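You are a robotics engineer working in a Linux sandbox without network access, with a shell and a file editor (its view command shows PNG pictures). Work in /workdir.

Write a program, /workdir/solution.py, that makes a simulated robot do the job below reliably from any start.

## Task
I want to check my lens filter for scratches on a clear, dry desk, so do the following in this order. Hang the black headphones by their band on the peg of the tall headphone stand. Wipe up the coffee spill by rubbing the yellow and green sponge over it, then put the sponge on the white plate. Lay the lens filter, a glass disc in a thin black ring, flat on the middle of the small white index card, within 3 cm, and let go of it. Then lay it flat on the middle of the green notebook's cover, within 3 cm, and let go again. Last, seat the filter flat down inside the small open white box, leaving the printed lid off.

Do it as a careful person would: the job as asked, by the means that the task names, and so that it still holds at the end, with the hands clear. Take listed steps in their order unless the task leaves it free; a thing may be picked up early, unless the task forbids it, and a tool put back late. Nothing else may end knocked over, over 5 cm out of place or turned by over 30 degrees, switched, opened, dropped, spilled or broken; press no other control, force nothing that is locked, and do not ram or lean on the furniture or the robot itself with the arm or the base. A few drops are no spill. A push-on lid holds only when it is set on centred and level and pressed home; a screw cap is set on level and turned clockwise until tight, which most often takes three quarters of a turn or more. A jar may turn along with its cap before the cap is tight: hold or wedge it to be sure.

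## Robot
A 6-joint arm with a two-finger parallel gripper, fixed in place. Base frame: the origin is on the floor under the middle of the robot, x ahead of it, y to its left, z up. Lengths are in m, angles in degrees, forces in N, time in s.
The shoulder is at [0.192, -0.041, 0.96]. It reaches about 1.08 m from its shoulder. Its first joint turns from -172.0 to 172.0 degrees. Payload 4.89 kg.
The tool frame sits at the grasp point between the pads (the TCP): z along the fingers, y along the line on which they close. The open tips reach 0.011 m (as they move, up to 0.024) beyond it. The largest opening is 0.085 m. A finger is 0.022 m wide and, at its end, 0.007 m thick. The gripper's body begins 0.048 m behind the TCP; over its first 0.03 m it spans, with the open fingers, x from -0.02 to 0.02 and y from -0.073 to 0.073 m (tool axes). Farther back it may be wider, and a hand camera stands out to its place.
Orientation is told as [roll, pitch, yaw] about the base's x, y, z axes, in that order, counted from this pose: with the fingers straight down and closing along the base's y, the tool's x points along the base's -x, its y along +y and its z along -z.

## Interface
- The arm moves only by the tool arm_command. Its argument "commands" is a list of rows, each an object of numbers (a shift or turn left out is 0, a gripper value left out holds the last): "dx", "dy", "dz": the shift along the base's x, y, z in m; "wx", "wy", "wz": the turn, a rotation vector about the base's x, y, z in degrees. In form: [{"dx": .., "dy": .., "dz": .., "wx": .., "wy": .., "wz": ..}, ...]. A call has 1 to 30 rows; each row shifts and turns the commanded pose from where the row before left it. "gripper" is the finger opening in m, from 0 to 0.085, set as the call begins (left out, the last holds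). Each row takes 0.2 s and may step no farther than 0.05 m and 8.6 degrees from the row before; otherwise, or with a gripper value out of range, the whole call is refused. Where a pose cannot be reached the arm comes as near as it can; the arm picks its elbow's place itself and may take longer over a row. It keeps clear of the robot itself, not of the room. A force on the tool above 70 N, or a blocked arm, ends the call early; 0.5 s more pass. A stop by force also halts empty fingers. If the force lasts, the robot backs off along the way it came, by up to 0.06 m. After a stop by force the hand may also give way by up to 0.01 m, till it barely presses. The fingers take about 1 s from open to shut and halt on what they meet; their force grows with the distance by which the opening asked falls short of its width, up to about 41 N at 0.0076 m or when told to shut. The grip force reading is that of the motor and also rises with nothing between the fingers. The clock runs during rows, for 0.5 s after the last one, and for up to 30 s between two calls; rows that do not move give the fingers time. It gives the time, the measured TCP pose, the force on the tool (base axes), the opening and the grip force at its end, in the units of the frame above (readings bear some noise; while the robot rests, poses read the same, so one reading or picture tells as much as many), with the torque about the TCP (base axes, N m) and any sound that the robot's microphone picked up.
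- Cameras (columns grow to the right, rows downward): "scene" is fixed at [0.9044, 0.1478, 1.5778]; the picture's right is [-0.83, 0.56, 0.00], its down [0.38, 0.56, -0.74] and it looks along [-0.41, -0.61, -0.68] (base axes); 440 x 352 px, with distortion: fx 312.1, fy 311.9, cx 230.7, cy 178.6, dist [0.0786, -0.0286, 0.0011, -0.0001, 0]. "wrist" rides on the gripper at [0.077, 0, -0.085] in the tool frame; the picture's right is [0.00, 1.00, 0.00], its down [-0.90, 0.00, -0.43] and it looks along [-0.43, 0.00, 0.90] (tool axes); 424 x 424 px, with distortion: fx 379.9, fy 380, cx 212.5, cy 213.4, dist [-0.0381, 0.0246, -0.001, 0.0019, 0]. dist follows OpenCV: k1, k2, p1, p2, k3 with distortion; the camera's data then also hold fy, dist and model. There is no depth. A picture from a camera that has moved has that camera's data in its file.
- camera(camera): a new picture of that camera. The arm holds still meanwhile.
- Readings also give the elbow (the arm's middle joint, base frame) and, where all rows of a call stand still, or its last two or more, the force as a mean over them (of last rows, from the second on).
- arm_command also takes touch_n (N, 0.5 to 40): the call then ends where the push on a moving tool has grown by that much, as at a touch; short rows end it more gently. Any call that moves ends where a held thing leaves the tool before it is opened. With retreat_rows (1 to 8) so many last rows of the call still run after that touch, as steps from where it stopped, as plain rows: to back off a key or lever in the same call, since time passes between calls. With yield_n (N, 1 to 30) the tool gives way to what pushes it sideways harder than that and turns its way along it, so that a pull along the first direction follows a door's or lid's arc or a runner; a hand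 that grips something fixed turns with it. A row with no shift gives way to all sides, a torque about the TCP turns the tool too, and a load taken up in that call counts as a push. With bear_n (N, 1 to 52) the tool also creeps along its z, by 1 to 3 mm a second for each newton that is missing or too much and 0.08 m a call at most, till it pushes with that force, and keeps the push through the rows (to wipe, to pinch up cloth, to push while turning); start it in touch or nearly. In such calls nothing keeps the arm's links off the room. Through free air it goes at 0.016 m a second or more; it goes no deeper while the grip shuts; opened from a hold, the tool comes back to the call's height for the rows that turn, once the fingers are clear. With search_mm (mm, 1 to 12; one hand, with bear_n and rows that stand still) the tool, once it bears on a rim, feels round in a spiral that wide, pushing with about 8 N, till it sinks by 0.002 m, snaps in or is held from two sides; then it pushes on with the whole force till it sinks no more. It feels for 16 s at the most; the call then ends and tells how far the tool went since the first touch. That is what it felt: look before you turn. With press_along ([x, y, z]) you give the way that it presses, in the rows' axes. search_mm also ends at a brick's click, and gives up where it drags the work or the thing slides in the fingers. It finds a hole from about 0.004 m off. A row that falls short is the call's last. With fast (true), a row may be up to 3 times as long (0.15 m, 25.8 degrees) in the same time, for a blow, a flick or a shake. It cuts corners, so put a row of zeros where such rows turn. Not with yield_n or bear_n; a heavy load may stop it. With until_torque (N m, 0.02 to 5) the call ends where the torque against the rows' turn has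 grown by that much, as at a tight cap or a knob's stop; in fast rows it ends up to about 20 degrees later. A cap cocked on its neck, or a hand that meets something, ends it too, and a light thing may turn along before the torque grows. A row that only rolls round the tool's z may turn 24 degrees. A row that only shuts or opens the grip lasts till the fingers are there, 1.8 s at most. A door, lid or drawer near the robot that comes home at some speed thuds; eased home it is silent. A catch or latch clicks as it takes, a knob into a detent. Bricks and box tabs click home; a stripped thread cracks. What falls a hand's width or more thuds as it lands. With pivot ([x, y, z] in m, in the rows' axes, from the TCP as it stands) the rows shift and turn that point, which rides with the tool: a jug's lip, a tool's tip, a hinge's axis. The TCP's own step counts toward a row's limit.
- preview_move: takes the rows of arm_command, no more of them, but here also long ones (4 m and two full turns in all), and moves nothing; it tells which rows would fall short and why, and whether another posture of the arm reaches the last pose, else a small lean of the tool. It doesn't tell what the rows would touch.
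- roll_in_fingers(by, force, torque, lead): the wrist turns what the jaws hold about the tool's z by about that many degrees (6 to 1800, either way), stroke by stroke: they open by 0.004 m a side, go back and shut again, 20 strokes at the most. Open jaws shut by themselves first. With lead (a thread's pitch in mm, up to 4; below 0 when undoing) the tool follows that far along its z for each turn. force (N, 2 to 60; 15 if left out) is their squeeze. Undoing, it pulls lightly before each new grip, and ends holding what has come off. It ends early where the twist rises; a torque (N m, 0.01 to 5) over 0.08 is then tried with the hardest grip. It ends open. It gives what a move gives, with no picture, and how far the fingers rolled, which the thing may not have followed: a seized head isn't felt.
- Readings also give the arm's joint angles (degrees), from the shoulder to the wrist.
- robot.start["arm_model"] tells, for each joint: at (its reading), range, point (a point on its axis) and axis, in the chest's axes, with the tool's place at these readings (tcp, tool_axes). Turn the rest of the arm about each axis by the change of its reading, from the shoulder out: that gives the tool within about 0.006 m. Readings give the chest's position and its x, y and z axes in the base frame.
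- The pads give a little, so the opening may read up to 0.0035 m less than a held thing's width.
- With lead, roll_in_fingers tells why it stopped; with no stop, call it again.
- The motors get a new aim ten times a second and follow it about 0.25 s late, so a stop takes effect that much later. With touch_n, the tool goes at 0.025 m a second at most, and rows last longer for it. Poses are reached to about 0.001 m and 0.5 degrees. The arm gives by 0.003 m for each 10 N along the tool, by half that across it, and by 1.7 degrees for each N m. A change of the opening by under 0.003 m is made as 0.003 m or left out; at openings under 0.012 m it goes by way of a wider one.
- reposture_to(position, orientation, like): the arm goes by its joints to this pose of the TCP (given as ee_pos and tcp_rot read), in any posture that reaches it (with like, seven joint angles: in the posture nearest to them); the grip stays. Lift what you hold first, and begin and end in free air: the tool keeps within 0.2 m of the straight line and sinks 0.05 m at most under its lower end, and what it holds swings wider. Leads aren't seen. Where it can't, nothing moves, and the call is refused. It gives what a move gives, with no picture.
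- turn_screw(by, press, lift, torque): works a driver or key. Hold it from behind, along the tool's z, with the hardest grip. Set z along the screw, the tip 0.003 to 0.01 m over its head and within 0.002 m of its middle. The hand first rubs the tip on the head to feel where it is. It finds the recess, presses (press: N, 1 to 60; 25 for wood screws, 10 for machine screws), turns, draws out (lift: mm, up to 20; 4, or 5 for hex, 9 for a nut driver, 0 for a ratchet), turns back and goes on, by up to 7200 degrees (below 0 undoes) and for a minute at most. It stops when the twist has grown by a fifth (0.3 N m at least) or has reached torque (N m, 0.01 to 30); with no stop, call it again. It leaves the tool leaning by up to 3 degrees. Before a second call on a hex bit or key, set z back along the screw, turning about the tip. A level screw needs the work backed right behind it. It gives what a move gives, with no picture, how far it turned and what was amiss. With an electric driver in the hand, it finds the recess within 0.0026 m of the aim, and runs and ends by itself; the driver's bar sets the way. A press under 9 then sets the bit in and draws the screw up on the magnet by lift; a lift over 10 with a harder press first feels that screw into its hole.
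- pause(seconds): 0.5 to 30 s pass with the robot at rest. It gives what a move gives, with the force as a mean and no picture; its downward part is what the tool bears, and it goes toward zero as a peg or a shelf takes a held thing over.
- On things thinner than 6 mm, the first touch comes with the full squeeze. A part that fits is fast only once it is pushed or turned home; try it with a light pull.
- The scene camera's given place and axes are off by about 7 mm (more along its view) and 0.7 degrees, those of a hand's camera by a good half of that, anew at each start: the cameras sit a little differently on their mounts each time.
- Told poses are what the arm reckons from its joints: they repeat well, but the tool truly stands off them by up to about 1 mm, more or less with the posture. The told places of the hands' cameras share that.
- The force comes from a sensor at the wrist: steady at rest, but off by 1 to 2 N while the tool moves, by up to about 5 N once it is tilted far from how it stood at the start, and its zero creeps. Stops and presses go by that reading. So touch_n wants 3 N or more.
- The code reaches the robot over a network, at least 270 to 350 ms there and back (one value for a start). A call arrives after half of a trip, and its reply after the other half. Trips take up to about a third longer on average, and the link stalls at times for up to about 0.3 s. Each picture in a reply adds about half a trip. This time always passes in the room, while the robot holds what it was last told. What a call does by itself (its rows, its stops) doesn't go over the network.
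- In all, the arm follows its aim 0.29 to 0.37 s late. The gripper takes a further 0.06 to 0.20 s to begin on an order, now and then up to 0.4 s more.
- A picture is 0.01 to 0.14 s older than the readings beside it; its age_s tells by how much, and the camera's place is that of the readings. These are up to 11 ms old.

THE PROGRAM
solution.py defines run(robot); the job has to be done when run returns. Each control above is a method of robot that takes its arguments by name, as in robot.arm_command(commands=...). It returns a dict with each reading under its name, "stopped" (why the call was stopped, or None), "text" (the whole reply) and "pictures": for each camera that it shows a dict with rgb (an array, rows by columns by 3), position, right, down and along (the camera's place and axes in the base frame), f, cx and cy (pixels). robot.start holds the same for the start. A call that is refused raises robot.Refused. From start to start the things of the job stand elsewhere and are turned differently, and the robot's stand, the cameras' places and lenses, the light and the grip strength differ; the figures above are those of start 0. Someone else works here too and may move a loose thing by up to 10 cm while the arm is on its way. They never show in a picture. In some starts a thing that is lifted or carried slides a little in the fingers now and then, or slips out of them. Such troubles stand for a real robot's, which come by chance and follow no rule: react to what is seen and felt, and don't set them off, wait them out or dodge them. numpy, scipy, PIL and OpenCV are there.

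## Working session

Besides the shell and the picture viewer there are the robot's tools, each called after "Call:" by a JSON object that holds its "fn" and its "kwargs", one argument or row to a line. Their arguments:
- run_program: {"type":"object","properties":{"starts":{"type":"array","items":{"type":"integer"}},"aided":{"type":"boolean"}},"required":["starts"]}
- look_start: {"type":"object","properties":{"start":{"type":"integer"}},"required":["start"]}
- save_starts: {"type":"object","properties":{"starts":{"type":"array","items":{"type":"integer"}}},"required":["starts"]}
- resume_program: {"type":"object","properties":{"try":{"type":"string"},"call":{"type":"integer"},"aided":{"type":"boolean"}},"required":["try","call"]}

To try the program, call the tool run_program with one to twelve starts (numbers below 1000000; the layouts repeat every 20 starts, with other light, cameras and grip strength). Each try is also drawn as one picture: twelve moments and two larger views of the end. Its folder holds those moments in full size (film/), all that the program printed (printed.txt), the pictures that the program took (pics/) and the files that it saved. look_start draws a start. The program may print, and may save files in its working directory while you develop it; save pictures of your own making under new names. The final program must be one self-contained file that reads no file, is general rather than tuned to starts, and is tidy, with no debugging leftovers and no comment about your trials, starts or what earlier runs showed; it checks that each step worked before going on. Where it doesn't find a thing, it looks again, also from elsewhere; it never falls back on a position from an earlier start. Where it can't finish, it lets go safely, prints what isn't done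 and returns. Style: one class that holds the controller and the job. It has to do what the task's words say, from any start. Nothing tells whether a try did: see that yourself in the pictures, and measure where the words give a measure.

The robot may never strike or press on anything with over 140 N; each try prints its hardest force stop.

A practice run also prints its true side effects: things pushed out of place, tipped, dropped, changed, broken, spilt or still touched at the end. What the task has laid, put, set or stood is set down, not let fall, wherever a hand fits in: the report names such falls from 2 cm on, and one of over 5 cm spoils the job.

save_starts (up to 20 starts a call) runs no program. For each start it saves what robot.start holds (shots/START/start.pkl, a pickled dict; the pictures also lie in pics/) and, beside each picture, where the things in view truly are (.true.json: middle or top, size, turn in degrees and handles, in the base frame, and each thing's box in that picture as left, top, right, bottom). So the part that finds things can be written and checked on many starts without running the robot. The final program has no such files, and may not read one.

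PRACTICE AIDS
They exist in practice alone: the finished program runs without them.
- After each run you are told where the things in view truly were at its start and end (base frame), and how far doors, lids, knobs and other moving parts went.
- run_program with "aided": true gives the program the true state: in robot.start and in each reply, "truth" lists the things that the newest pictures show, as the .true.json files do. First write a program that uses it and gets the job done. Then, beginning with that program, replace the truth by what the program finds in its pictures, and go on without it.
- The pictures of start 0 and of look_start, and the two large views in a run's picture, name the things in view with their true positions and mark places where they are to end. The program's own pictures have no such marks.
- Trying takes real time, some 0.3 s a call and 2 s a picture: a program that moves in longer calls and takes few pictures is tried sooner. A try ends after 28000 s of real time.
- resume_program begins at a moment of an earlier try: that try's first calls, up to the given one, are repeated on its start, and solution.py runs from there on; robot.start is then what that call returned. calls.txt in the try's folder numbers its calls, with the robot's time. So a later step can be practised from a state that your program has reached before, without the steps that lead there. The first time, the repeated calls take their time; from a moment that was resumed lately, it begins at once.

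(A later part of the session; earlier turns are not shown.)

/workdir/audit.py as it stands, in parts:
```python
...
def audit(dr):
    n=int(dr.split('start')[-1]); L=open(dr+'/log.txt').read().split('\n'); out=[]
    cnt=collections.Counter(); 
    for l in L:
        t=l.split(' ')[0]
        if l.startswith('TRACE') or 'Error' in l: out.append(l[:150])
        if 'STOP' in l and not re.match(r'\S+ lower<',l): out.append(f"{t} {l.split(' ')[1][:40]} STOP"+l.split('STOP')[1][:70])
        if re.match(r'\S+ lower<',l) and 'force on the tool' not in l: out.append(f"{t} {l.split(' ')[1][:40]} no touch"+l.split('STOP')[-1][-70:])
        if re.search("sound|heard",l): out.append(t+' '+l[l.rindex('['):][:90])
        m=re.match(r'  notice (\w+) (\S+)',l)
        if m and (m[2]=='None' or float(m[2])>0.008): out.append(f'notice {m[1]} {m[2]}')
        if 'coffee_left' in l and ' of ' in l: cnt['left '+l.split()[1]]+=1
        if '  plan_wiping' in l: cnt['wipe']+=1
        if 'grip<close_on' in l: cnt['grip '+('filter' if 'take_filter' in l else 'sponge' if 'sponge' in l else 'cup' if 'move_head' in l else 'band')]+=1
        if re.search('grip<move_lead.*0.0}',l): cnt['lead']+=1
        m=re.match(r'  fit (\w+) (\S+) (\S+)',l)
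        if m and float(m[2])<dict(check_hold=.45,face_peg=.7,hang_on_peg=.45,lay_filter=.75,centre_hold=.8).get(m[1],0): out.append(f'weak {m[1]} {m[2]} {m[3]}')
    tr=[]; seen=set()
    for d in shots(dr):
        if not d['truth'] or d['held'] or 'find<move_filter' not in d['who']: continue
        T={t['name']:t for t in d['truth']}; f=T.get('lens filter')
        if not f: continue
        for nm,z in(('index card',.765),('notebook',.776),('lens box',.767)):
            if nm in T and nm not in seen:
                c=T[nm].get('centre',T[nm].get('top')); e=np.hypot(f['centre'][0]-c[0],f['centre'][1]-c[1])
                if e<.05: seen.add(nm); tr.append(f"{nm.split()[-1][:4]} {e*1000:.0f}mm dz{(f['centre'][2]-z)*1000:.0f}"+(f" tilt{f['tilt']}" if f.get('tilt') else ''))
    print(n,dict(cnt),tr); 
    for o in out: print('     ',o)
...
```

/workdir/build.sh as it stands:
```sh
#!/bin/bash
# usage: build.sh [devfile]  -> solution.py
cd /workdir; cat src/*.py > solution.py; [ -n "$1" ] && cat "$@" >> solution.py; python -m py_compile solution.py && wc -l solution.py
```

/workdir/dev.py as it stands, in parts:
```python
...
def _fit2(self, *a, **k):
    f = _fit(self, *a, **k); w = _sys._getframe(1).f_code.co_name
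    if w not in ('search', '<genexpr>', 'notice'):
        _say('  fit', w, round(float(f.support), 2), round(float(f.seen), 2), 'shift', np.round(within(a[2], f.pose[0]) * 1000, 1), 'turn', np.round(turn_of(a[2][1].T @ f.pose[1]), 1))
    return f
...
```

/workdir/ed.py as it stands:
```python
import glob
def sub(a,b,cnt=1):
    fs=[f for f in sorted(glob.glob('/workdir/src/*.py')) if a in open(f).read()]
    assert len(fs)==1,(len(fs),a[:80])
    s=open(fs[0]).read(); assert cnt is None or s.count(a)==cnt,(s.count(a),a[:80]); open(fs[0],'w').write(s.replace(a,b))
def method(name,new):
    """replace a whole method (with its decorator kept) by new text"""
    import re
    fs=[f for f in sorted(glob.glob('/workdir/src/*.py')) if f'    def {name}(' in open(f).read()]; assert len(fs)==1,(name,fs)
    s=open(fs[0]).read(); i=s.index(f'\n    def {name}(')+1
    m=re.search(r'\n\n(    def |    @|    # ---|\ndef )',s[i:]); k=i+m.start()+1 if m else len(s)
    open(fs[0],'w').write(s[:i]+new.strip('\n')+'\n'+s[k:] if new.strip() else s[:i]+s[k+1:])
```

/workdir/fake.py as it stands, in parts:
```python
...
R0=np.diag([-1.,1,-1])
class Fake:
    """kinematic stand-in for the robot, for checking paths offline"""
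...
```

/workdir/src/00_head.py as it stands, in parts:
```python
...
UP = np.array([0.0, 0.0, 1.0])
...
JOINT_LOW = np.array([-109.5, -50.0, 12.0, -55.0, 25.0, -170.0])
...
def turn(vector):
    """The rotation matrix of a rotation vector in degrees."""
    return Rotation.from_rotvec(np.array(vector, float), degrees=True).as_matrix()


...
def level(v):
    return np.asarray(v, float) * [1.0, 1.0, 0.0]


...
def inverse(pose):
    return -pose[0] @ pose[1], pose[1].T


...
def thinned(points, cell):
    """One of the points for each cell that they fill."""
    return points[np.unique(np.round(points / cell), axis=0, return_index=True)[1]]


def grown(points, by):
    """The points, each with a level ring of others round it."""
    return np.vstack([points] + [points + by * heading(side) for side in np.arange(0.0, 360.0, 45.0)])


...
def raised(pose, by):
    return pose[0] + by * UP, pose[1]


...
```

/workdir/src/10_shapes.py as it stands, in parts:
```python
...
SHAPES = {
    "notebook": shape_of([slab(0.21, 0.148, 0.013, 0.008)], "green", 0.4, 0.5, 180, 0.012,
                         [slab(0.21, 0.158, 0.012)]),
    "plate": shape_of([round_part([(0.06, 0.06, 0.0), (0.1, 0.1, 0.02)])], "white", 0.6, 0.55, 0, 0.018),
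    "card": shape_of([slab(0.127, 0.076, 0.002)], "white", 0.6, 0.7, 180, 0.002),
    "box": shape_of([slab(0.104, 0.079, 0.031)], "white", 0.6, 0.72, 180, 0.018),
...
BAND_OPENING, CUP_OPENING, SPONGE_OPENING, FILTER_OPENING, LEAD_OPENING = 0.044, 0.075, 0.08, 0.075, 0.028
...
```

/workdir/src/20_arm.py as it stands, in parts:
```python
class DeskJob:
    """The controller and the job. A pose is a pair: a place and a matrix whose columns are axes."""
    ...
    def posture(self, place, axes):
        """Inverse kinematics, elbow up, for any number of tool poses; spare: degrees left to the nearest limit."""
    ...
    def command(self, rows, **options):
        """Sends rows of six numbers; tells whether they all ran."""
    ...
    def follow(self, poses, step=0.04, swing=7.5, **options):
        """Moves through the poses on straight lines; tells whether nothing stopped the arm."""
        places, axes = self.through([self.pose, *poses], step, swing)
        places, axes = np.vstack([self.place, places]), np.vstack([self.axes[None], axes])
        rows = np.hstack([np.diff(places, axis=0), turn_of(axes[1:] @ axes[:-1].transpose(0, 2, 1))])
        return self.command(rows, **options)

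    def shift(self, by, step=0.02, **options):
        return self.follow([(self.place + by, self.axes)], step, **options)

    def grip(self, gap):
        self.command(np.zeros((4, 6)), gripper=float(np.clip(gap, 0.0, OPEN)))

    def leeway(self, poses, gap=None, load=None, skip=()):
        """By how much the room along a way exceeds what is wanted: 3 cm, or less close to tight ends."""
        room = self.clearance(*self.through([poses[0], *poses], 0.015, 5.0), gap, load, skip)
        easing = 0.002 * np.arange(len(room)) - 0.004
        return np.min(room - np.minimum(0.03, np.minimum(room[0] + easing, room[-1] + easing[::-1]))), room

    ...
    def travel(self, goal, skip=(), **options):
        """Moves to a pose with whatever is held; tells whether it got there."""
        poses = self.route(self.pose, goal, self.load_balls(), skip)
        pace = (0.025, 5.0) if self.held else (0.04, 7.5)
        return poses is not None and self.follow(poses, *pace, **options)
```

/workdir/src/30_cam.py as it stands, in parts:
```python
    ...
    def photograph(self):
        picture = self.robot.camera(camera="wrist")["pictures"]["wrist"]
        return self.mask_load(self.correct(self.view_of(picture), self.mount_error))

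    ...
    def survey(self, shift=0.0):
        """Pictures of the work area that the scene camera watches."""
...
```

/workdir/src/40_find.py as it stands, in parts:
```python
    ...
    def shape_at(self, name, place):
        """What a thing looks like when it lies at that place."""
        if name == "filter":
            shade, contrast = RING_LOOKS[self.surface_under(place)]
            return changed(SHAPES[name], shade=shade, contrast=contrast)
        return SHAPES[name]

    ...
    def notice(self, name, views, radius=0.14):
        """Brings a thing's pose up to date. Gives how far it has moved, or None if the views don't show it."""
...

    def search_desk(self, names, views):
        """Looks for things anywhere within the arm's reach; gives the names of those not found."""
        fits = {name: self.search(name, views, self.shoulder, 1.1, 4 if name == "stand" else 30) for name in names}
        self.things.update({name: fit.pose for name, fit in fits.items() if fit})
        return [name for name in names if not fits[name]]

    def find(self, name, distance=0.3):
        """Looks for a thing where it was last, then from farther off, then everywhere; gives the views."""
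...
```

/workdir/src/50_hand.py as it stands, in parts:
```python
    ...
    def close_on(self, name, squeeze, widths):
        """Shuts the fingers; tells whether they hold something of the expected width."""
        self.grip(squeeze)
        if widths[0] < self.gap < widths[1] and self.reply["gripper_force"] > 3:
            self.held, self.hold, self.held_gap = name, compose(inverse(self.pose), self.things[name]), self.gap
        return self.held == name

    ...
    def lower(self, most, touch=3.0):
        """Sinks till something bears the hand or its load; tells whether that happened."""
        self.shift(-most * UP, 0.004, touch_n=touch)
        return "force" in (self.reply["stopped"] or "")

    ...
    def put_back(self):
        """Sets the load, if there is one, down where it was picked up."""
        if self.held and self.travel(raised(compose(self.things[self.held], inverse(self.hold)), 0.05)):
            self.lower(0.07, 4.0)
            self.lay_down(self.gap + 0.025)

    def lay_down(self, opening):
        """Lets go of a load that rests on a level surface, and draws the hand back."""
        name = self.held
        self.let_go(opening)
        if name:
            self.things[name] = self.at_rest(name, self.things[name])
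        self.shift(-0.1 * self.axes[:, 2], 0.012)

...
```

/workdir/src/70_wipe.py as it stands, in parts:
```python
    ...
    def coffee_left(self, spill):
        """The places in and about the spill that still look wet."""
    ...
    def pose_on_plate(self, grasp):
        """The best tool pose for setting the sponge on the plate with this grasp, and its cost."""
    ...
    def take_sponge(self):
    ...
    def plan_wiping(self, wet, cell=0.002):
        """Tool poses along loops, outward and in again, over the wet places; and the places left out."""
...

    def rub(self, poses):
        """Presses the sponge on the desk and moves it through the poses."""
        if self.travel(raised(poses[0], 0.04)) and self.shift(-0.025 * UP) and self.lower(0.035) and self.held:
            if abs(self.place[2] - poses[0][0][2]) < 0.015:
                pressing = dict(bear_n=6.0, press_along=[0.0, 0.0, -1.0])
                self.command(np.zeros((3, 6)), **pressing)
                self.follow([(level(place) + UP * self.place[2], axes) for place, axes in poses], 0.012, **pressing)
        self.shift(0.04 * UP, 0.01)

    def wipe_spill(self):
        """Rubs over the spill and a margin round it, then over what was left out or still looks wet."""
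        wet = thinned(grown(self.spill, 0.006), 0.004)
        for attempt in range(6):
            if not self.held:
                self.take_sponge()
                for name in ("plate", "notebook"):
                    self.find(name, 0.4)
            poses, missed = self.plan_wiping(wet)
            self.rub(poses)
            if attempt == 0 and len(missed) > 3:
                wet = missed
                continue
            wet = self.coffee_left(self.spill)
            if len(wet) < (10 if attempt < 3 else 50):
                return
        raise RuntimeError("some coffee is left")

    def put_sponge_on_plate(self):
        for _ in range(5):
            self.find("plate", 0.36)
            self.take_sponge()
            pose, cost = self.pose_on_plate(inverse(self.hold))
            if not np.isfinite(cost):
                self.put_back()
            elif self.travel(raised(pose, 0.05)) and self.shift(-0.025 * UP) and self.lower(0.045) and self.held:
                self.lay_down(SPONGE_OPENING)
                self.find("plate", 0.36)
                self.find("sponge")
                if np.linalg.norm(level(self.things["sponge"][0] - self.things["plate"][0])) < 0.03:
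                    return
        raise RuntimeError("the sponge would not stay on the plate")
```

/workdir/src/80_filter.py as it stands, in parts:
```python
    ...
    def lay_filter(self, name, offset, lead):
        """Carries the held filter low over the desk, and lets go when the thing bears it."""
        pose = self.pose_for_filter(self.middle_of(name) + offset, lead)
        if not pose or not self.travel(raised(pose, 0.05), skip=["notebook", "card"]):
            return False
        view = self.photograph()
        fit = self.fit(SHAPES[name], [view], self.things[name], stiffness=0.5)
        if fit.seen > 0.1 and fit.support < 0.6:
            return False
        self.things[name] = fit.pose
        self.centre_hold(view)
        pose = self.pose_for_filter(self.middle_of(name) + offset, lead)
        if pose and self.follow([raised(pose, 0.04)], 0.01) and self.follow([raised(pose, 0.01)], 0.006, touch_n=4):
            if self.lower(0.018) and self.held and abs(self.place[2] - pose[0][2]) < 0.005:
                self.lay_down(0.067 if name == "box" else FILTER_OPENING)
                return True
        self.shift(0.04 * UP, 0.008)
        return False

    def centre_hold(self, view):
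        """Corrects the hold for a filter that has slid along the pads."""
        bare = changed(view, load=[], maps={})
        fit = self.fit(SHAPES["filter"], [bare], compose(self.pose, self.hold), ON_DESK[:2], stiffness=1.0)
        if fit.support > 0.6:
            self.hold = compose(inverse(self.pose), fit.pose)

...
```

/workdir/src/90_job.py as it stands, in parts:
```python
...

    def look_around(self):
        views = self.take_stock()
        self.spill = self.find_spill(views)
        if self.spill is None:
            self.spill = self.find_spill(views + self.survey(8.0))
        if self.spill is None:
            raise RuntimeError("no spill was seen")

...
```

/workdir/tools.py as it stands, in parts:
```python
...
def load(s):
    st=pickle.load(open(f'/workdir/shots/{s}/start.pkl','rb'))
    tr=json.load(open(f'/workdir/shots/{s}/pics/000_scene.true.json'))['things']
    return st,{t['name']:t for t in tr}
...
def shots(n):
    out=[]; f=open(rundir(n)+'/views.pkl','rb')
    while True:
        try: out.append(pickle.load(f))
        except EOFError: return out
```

```bash
cd /workdir; for n in 100 111 104; do echo == $n; grep -B9 -A3 -E "notice filter 0.0[3-9]" runs/015_start$n/log.txt | cut -c1-170; done; echo; head -16 runs/015_start103/log.txt | cut -c1-420 | sed -n '1,2p;11,16p'; grep -B4 -A4 "notice notebook None" runs/015_start103/log.txt | cut -c1-150
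```

```text
== 100
329.2 grip<close_on<take_filter<move_filter<<lambda> 4 {'gripper': 0.055} p [ 0.1625 -0.7145  0.7802] F [0.4, -0.4, 0.1] gap 0.0556 0.4 q [-92  44  82 127  90  66]  
331.4 grip<take_filter<move_filter<<lambda><work 4 {'gripper': 0.075} p [ 0.1625 -0.7145  0.7802] F [0.2, -0.4, -0.6] gap 0.0756 0.0 q [-92  44  82 127  90  66]  
334.0 take_filter<move_filter<<lambda><work 8  p [ 0.1622 -0.7147  0.8854] F [0.1, -0.3, -0.5] gap 0.0756 0.1 q [-92  37  78 115  90  66]  
336.4 travel<look_at<find 6  p [ 0.3865 -0.7534  0.9547] F [-0.7, 0.2, -0.3] gap 0.0756 0.1 q [-81  50  44  88  70  70]  
PIC 31 look_at<find<free_place_on<move_filter
  notice card 0.0008 [ 0.4239 -0.7357  0.7609] 45
339.2 travel<look_at<find 7  p [ 0.1194 -0.7208  0.9344] F [-0.4, -0.4, -0.7] gap 0.0756 0.1 q [-102   36   73  102   70   68]  
PIC 32 look_at<find<take_filter<move_filter
  search filter (0.97, 0.95, array([ 0.123, -0.78 ,  0.761]))
  notice filter 0.0764 [ 0.123  -0.7798  0.7614] 0
341.3 travel<line_up<take_filter<move_filter 3 {'gripper': 0.085} p [ 0.1237 -0.781   0.8868] F [0.4, 0.0, 0.1] gap 0.0852 0.1 q [-95  45  63 109  90  69]  
PIC 33 line_up<take_filter<move_filter<<lambda><work
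  notice filter 0.0001 [ 0.1229 -0.7798  0.7614] 1
== 111
276.2 grip<close_on<take_filter<move_filter<<lambda> 4 {'gripper': 0.055} p [ 0.0404 -0.6148  0.7797] F [0.1, 0.0, 1.2] gap 0.0552 0.4 q [-104   34  103  137   89   11]  
278.8 grip<take_filter<move_filter<<lambda><work 4 {'gripper': 0.075} p [ 0.0404 -0.6148  0.7797] F [0.3, 0.1, 0.5] gap 0.0753 0.0 q [-104   34  103  137   89   11]  
281.3 take_filter<move_filter<<lambda><work 8  p [ 0.0407 -0.6145  0.8855] F [-0.3, -0.1, 0.2] gap 0.0753 0.1 q [-104   24   99  124   89   11]  
284.1 travel<look_at<find 8  p [ 0.3155 -0.6121  0.9531] F [-1.2, -1.2, -0.7] gap 0.0753 0.1 q [-86  27  83 103  71  66]  
PIC 30 look_at<find<free_place_on<move_filter
  notice card 0.0002 [ 0.3543 -0.5928  0.7603] 45
287.4 travel<look_at<find 8  p [ 0.0175 -0.6514  0.933 ] F [-1.4, -1.5, -0.8] gap 0.0753 0.1 q [-107   35   71   87   84   13]  
PIC 31 look_at<find<take_filter<move_filter
  search filter (0.95, 0.9, array([ 0.077, -0.689,  0.761]))
  notice filter 0.0828 [ 0.0771 -0.6891  0.7607] 0
289.5 travel<line_up<take_filter<move_filter 3 {'gripper': 0.085} p [ 0.0769 -0.6891  0.8853] F [-0.4, -0.1, 0.7] gap 0.0851 0.1 q [-99  33  85 118  90  15]  
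PIC 32 line_up<take_filter<move_filter<<lambda><work
  notice filter 0.0003 [ 0.077  -0.6891  0.7607] 0
== 104
343.2 lower<take_filter<move_filter 6 {'touch_n': 3.0} p [ 0.4186 -0.348   0.7947] F [0.0, 0.7, 1.5] gap 0.0752 0.8 q [-59  21 123 144  90  -9] STOP stopped in row 3: the
345.0 grip<take_filter<move_filter<<lambda><work 4 {'gripper': 0.075} p [ 0.4186 -0.348   0.7948] F [-0.4, 0.6, 1.1] gap 0.0752 0.2 q [-59  21 123 144  90  -9]  
347.3 take_filter<move_filter<<lambda><work 7  p [ 0.4191 -0.3482  0.8983] F [-0.5, -0.2, -0.6] gap 0.0752 0.1 q [-59   9 117 127  89  -9]  
349.9 travel<look_at<find 8  p [ 0.1973 -0.519   0.9539] F [-0.4, 1.3, -0.2] gap 0.0752 0.0 q [-87  20  91  91  94 -11]  
PIC 40 look_at<find<free_place_on<move_filter
  notice box 0.0001 [ 0.1867 -0.4784  0.7598] 27
353.2 travel<look_at<find 8  p [ 0.4501 -0.3777  0.9473] F [-0.2, 1.1, 0.5] gap 0.0752 0.1 q [-56  21  90  91  94 -11]  
PIC 41 look_at<find<take_filter<move_filter
  search filter (0.92, 1.0, array([ 0.402, -0.374,  0.774]))
  notice filter 0.0312 [ 0.4022 -0.3743  0.7738] 0
  notice notebook 0.0003 [ 0.42   -0.3481  0.7598] 60
355.4 travel<line_up<take_filter<move_filter 3 {'gripper': 0.085} p [ 0.402  -0.3742  0.8983] F [-0.1, 0.7, 0.1] gap 0.0851 0.2 q [-62  10 116 127  90 -13]  
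PIC 42 line_up<take_filter<move_filter<<lambda><work

1.8 travel<look_out<survey 15  p [-0.0674 -0.6735  1.1248] F [0.4, 0.5, -0.1] gap 0.0853 0.1 q [-110   25   62   88   95  -79] STOP None ["out of reach, approached as far as the arm can: row 5 (row 5: the arm would meet the robot's body; short by 0.011 m and 3.0 degrees)"]
3.0 travel<look_out<survey 13  p [-0.0678 -0.6738  1.1247] F [0.6, 0.4, 0.1] gap 0.0853 0.0 q [-110   25   62   88   95  -80] STOP None ["out of reach, approached as far as the arm can: row 1 (row 1: the arm would meet the robot's body; short by 0.019 m and 7.0 degrees)"]
13.1 travel<look_out<survey 13  p [-0.0674 -0.6727  1.1244] F [0.1, 0.5, -0.4] gap 0.0853 0.0 q [-110   25   62   88   95  -79] STOP None ["out of reach, approached as far as the arm can: row 1 (row 1: the arm would meet the robot's body; short by 0.018 m and 7.0 degrees)"]
15.7 travel<look_out<survey 8  p [ 0.1256 -0.5535  1.1912] F [1.2, 0.4, 1.7] gap 0.0853 0.0 q [-90  -1  91 109 104 -15]  
PIC 0 look_out<survey<take_stock<look_around
18.6 travel<look_out<survey 8  p [ 0.1121 -0.4298  1.1632] F [0.2, 1.2, 0.5] gap 0.0853 0.2 q [-99  -8  94  83  93  20]  
PIC 1 look_out<survey<take_stock<look_around
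20.9 travel<look_out<survey 5  p [ 0.2169 -0.4136  1.1577] F [-0.5, 0.3, -0.7] gap 0.0853 0.1 q [-88  -6  92  80  87   5]  
  notice plate 0.0026 [ 0.7091 -0.4362  0.7598] -2
189.8 travel<look_at<find 17  p [ 0.352  -0.5694  1.0637] F [0.0, 0.7, -1.2] gap 0.0407 7.8 q [-77  22  73  88  83  40]  
PIC 20 look_at<find<wipe_spill<work
  search notebook None
  notice notebook None [ 0.382  -0.5151  0.7598] 48
193.7 travel<look_at<find 12  p [ 0.1711 -0.6292  0.9853] F [-2.4, 1.2, -2.3] gap 0.0407 7.8 q [-104   34   70   70   58   42]  
PIC 21 look_at<find<wipe_spill<work
  notice notebook 0.0012 [ 0.3813 -0.516   0.7598] 48
  plan_wiping 1034 missed 0
```

```bash
cd /workdir; head -3 runs/015_start103/calls.txt | cut -c1-600; ls runs/015_start103/pics | head -3; grep -h "fit check_hold\|fit face_peg\|fit hang_on" runs/015_start*/log.txt | awk '{a[$2]=a[$2]" "$3} END{for(k in a) print k,a[k]}'; python - <<'E'
from tools import *
for n in (100,111,104):
    prev=None
    for k,d in enumerate(shots(n)):
        for t in d['truth'] or []:
            if t['name']=='lens filter':
                s=(t['centre'],t.get('yaw'))
                if s!=prev and not d['held']: print(n,k,d['time'],s)
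                prev=s
E
```

```text
1 1.8 s arm_command
2 3.0 s arm_command
3 4.1 s arm_command
000_scene.json
000_scene.png
000_wrist.json
hang_on_peg  0.83 0.83 0.79 0.82 0.71 0.78 0.65 0.75 0.84 0.81
face_peg  0.98 0.96 0.99 0.94 0.96 0.96 0.93 0.95 0.85 0.98
check_hold  0.97 0.96 0.93 0.94 0.92 0.91 0.98 0.96 0.88 0.92 0.97 0.91 0.95 0.93 0.89 0.88 0.97 0.98 0.97 0.96
100 0 3.6 ([0.163, -0.714, 0.763], -135.0)
100 31 336.4 ([0.124, -0.779, 0.763], -132.0)
100 35 374.1 ([0.425, -0.735, 0.766], -45.0)
100 40 412.0 ([0.458, -0.531, 0.776], -36.0)
100 45 451.8 ([0.276, -0.63, 0.767], -26.0)
111 0 3.6 ([0.04, -0.615, 0.763], 54.0)
111 30 284.1 ([0.076, -0.689, 0.763], 62.0)
111 34 323.0 ([0.354, -0.594, 0.766], 137.0)
111 39 362.8 ([0.455, -0.395, 0.776], 154.0)
111 44 402.3 ([0.232, -0.549, 0.767], 178.0)
104 0 2.6 ([0.033, -0.63, 0.763], -58.0)
104 31 285.7 ([0.309, -0.532, 0.766], -5.0)
104 36 325.0 ([0.419, -0.348, 0.776], 13.0)
104 40 349.9 ([0.402, -0.374, 0.776], 13.0)
104 44 385.6 ([0.185, -0.478, 0.767], 0.0)
```

Call:
{"fn": "save_starts", "kwargs": {
  "starts": [103]
}}

```text
shots/103: start.pkl, pics/000_scene.true.json, pics/000_wrist.true.json
```

```bash
cd /workdir; python - <<'E'
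from fake import *; import solution as S, pickle
np.set_printoptions(suppress=True,precision=2,linewidth=200)
f=Fake(3); f.start=pickle.load(open('shots/103/start.pkl','rb')); f.p=np.array(f.start['ee_pos']); f.R=Rot.from_euler('xyz',f.start['tcp_rot'],degrees=True).as_matrix()@R0
print(f.start['joint angles'],f.start['ee_pos'],f.start['chest position'])
S.DeskJob.command=S._cmd; S.DeskJob.photograph=lambda s:1
j=S.DeskJob(f); print(j.posture(*j.pose).joints,j.posture(*j.pose).spare)
j.survey()
P=np.array([t[0] for t in f.trace]);R=np.array([t[1] for t in f.trace]); a=j.posture(P,R)
print(np.c_[a.joints,a.spare][:18]); print(a.spare.min())
for n in range(20): print(load(n)[0]['joint angles'][0],end=' ')
E
```

```text
[-111.7, 43.0, 0.0, 35.6, 78.7, 90.0, -111.7] [-0.1017, -0.7693, 1.1059] [-0.0001, -0.0001, 0.96]
[-111.68   43.07   35.55   78.61   90.   -111.68] -2.1806625971720734
[[-111.36   38.43   42.96   81.62   91.17 -104.61   -1.86]
 [-111.02   34.31   49.22   83.98   92.35  -97.55   -1.52]
 [-110.65   30.52   54.7    85.88   93.54  -90.48   -1.15]
 [-110.26   26.96   59.62   87.42   94.74  -83.41   -0.76]
 [-109.84   23.56   64.09   88.67   95.94  -76.34   -0.34]
 [-109.38   20.3    68.2    89.66   97.15  -69.28    0.12]
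 [-108.9    17.13   72.     90.41   98.37  -62.21    0.6 ]
 [-108.38   14.04   75.53   90.95   99.58  -55.14    1.12]
 [-107.82   11.01   78.81   91.28  100.8   -48.08    1.68]
 [-107.22    8.04   81.87   91.4   102.03  -41.01    2.28]
 [-106.57    5.11   84.71   91.33  103.25  -33.94    2.93]
 [-105.87    2.23   87.36   91.05  104.47  -26.87    3.63]
 [-105.11   -0.62   89.82   90.58  105.69  -19.81    4.39]
 [-104.29   -3.43   92.08   89.89  106.91  -12.74    5.21]
 [-103.39   -6.2    94.17   89.01  108.12   -5.67    6.11]
 [-102.47   -8.77   96.08   93.84  104.07   -5.9     6.77]
 [-101.65  -11.32   98.35   99.2    99.92   -6.12    6.09]
 [-100.84  -13.65  100.85  104.97   95.82   -6.35    5.55]]
-1.8598217317284025
-107.3 -11.9 -85.9 -90.7 -32.8 -44.7 -77.4 -67.1 -61.1 -47.4 -19.3 -94.9 -25.1 -61.4 -57.2 -45.9 -69.5 -91.7 -37.5 -106.5 
```

```bash
cd /workdir; python t_left.py 104 109 111 100 103 105 106 112 >/dev/null; python - <<'E'
from ed import *
sub('''    def search_desk(self''','''    def still_there(self, name, view):
        """Whether a close view, as far as it shows a thing's place, finds it there; refines its pose if so."""
        fit = self.fit(self.shape_at(name, self.things[name][0]), [view], self.things[name], stiffness=0.5)
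        if fit.seen > 0.1 and fit.support < 0.55:
            return False
        self.things[name] = fit.pose
        return True

    def search_desk(self''')
sub('''        fit = self.fit(SHAPES[name], [view], self.things[name], stiffness=0.5)
        if fit.seen > 0.1 and fit.support < 0.6:
            return False
        self.things[name] = fit.pose
        self.centre_hold(view)
''','''        if not self.still_there(name, view):
            return False
        self.centre_hold(view)
''')
sub('''        """Shuts the fingers; tells whether they hold something of the expected width."""
        self.grip(squeeze)
''','''        """Shuts the fingers if the thing lies between them; tells whether they hold the expected width."""
        if not self.still_there(name, self.photograph()):
            return False
        self.grip(squeeze)
''')
method('put_sponge_on_plate','''
    def lay_sponge(self):
        """Carries the held sponge to the plate, and lets go when the plate's floor bears it."""
        pose, cost = self.pose_on_plate(inverse(self.hold))
        if not np.isfinite(cost):
            self.put_back()
            return False
        if not (self.travel(raised(pose, 0.05)) and self.still_there("plate", self.photograph())):
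            return False
        if self.shift(-0.025 * UP, touch_n=4) and self.lower(0.045) and self.held and self.place[2] < pose[0][2] + 0.012:
            self.lay_down(SPONGE_OPENING)
            return True
        self.shift(0.05 * UP)
        return False

    def put_sponge_on_plate(self):
        for _ in range(6):
            self.find("plate", 0.36)
            self.take_sponge()
            if self.lay_sponge():
                if self.notice("sponge", self.find("plate", 0.36), 0.06) is None:
                    self.find("sponge")
                if np.linalg.norm(level(self.things["sponge"][0] - self.things["plate"][0])) < 0.03:
                    return
        raise RuntimeError("the sponge would not stay on the plate")
''')
sub('''    def look_around(self):
''','''    def look_around(self):
        self.leave_mast()
''')
sub('''    def leeway(''','''    def leave_mast(self):
        """Swings the arm away from its mast if it stands too close to fold."""
        short = JOINT_LOW[0] + 1.5 - self.posture(*self.pose).joints[0]
        if short > 0:
            swing = turn(UP * short)
            self.follow([(self.shoulder + swing @ (self.place - self.shoulder), swing @ self.axes)], touch_n=10)

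    def leeway(''')
E
./build.sh dev.py; grep -h "lower<put_sp" runs/015*/log.txt | cut -c1-110;  grep -h "lower<rub" runs/015*/log.txt | cut -c1-100
```

```text
1563 solution.py
275.0 lower<put_sponge_on_plate<work 12 {'touch_n': 3.0} p [ 0.8422 -0.4609  0.7987] F [-0.1, -0.4, -0.4] gap 
291.9 lower<put_sponge_on_plate<work 12 {'touch_n': 3.0} p [ 0.708  -0.4385  0.7937] F [0.1, 1.0, 0.6] gap 0.0
235.2 lower<put_sponge_on_plate<work 12 {'touch_n': 3.0} p [ 0.7714 -0.3169  0.7975] F [-0.3, 0.2, 0.4] gap 0.
278.6 lower<put_sponge_on_plate<work 12 {'touch_n': 3.0} p [ 0.9118 -0.3897  0.7977] F [-0.4, -0.9, 0.2] gap 0
281.4 lower<put_sponge_on_plate<work 12 {'touch_n': 3.0} p [ 0.7393 -0.3889  0.795 ] F [0.6, -0.1, 0.9] gap 0.
238.5 lower<put_sponge_on_plate<work 12 {'touch_n': 3.0} p [ 0.7805 -0.3824  0.7999] F [-0.5, -0.6, -0.5] gap 
242.6 lower<put_sponge_on_plate<work 12 {'touch_n': 3.0} p [ 0.8797 -0.3205  0.7979] F [-0.4, 0.8, 1.2] gap 0.
232.1 lower<put_sponge_on_plate<work 12 {'touch_n': 3.0} p [ 0.7704 -0.339   0.794 ] F [0.1, -0.2, 0.5] gap 0.
240.3 lower<put_sponge_on_plate<work 12 {'touch_n': 3.0} p [ 0.7374 -0.3342  0.7987] F [0.5, 0.3, 0.9] gap 0.0
273.6 lower<put_sponge_on_plate<work 12 {'touch_n': 3.0} p [ 0.7527 -0.4636  0.7931] F [0.3, 0.0, 1.8] gap 0.0
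194.1 lower<rub<wipe_spill 9 {'touch_n': 3.0} p [ 0.6131 -0.3537  0.7922] F [-0.3, 0.5, 0.2] gap 0.0
203.0 lower<rub<wipe_spill 9 {'touch_n': 3.0} p [ 0.5073 -0.322   0.7893] F [-0.1, 1.3, 0.7] gap 0.0
156.6 lower<rub<wipe_spill 9 {'touch_n': 3.0} p [ 0.5671 -0.2182  0.7915] F [0.1, 0.4, 1.3] gap 0.04
195.0 lower<rub<wipe_spill 9 {'touch_n': 3.0} p [ 0.6828 -0.2813  0.7918] F [-0.7, -1.2, 0.8] gap 0.
191.4 lower<rub<wipe_spill 9 {'touch_n': 3.0} p [ 0.5281 -0.2939  0.7896] F [0.4, 0.1, 1.3] gap 0.04
155.2 lower<rub<wipe_spill 9 {'touch_n': 3.0} p [ 0.5518 -0.2339  0.7932] F [-0.1, -0.2, 0.8] gap 0.
158.8 lower<rub<wipe_spill 9 {'touch_n': 3.0} p [ 0.65   -0.1744  0.791 ] F [-0.4, 0.1, 2.8] gap 0.0
157.1 lower<rub<wipe_spill 9 {'touch_n': 3.0} p [ 0.6047 -0.248   0.7899] F [-0.2, -0.6, 0.9] gap 0.
156.7 lower<rub<wipe_spill 9 {'touch_n': 3.0} p [ 0.5076 -0.2096  0.7921] F [-0.8, -0.4, 0.9] gap 0.
184.8 lower<rub<wipe_spill 9 {'touch_n': 3.0} p [ 0.5417 -0.3439  0.7882] F [-0.5, 0.3, 1.6] gap 0.0
```

View /workdir/tmp/a.png

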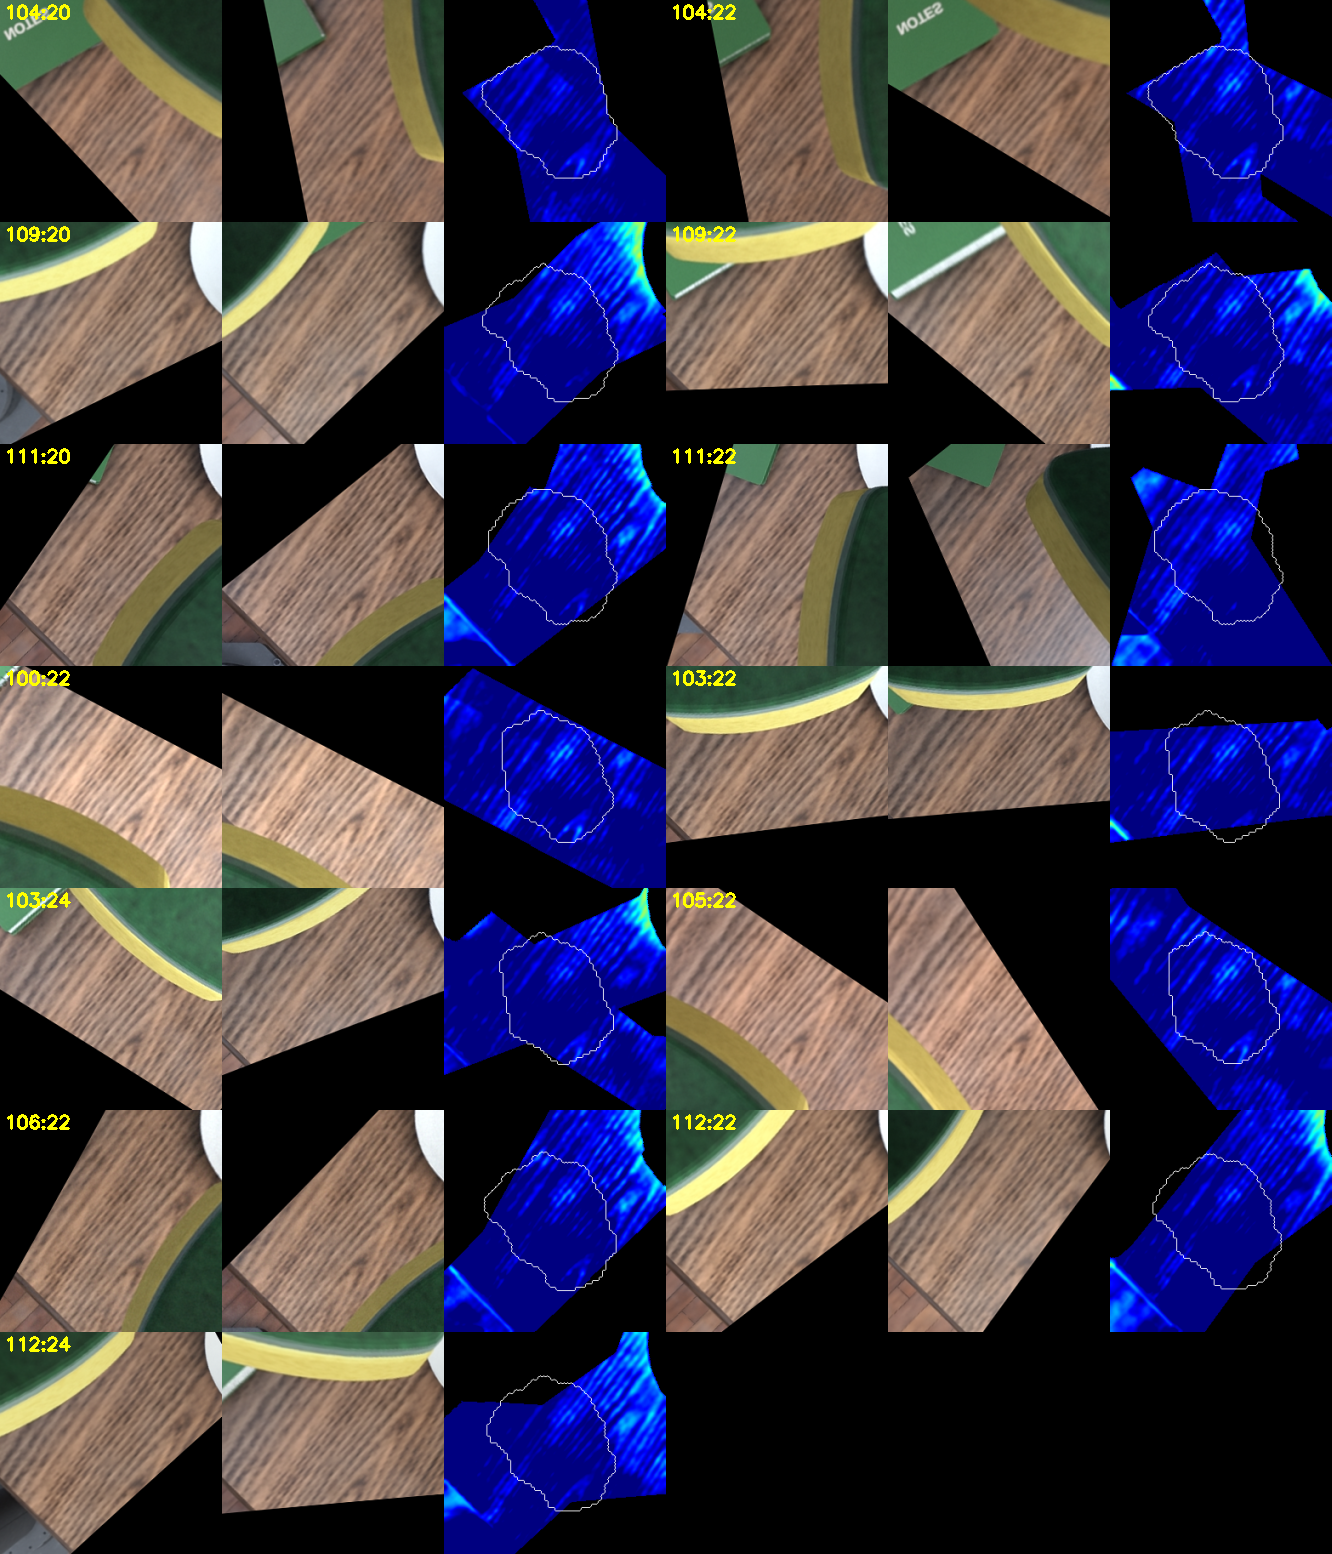

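```bash
cd /workdir; python - <<'E'
from ed import *
sub('''        if self.shift(-0.025 * UP, touch_n=4) and self.lower(0.045) and self.held and self.place[2] < pose[0][2] + 0.012:
''','''        if self.lower(0.07) and self.held:
''')
sub('''        if pose and self.follow([raised(pose, 0.04)], 0.01) and self.follow([raised(pose, 0.01)], 0.006, touch_n=4):
            if self.lower(0.018) and self.held and abs(self.place[2] - pose[0][2]) < 0.005:
''','''        if pose and self.follow([raised(pose, 0.045)], 0.01):
            if self.lower(0.055) and self.held and self.place[2] < pose[0][2] + 0.014:
''')
method('rub','''
    def rub(self, poses):
        """Presses the sponge on the desk and moves it through the poses; tells whether it kept its seat."""
        seated = (self.travel(raised(poses[0], 0.04)) and self.lower(0.06) and self.held
                  and abs(self.place[2] - poses[0][0][2]) < 0.015)
        if seated:
            pressing = dict(bear_n=6.0, press_along=[0.0, 0.0, -1.0])
            self.command(np.zeros((3, 6)), **pressing)
            self.follow([(level(place) + UP * self.place[2], axes) for place, axes in poses], 0.012, **pressing)
        self.shift(0.04 * UP, 0.01)
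        return seated and self.held
''')
method('wipe_spill','''
    def wipe_spill(self):
        """Rubs over the spill and a margin round it, then over what was left out or still looks wet."""
        wet = thinned(grown(self.spill, 0.006), 0.004)
        for attempt in range(7):
            if not self.held:
                self.take_sponge()
                for name in ("plate", "notebook"):
                    self.find(name, 0.4)
            if not self.held:
                continue
            poses, missed = self.plan_wiping(wet)
            if not self.rub(poses):
                self.put_back()
            elif attempt == 0 and len(missed) > 3:
                wet = missed
            else:
                wet = self.coffee_left(self.spill)
                if len(wet) < (10 if attempt < 3 else 50):
                    return
        raise RuntimeError("some coffee is left")
''')
E
sed -i "s/lay_filter=.75/still_there=.75/; s/check_hold=.45/check_hold=.8/" audit.py; sed -i "s/_say('  fit', w,/_say('  fit', w + ('' if w != 'still_there' else ' ' * 0), /; s/'turn', np.round(turn_of(a\[2\]\[1\].T @ f.pose\[1\]), 1))/'turn', np.round(turn_of(a[2][1].T @ f.pose[1]), 1), _sys._getframe(1).f_locals.get('name', ''), _sys._getframe(2).f_code.co_name)/" dev.py; sed -i "s/out.append(f'weak {m\[1\]} {m\[2\]} {m\[3\]}')/out.append('weak'+l[5:])/" audit.py; ./build.sh dev.py
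```

```text
1568 solution.py
```

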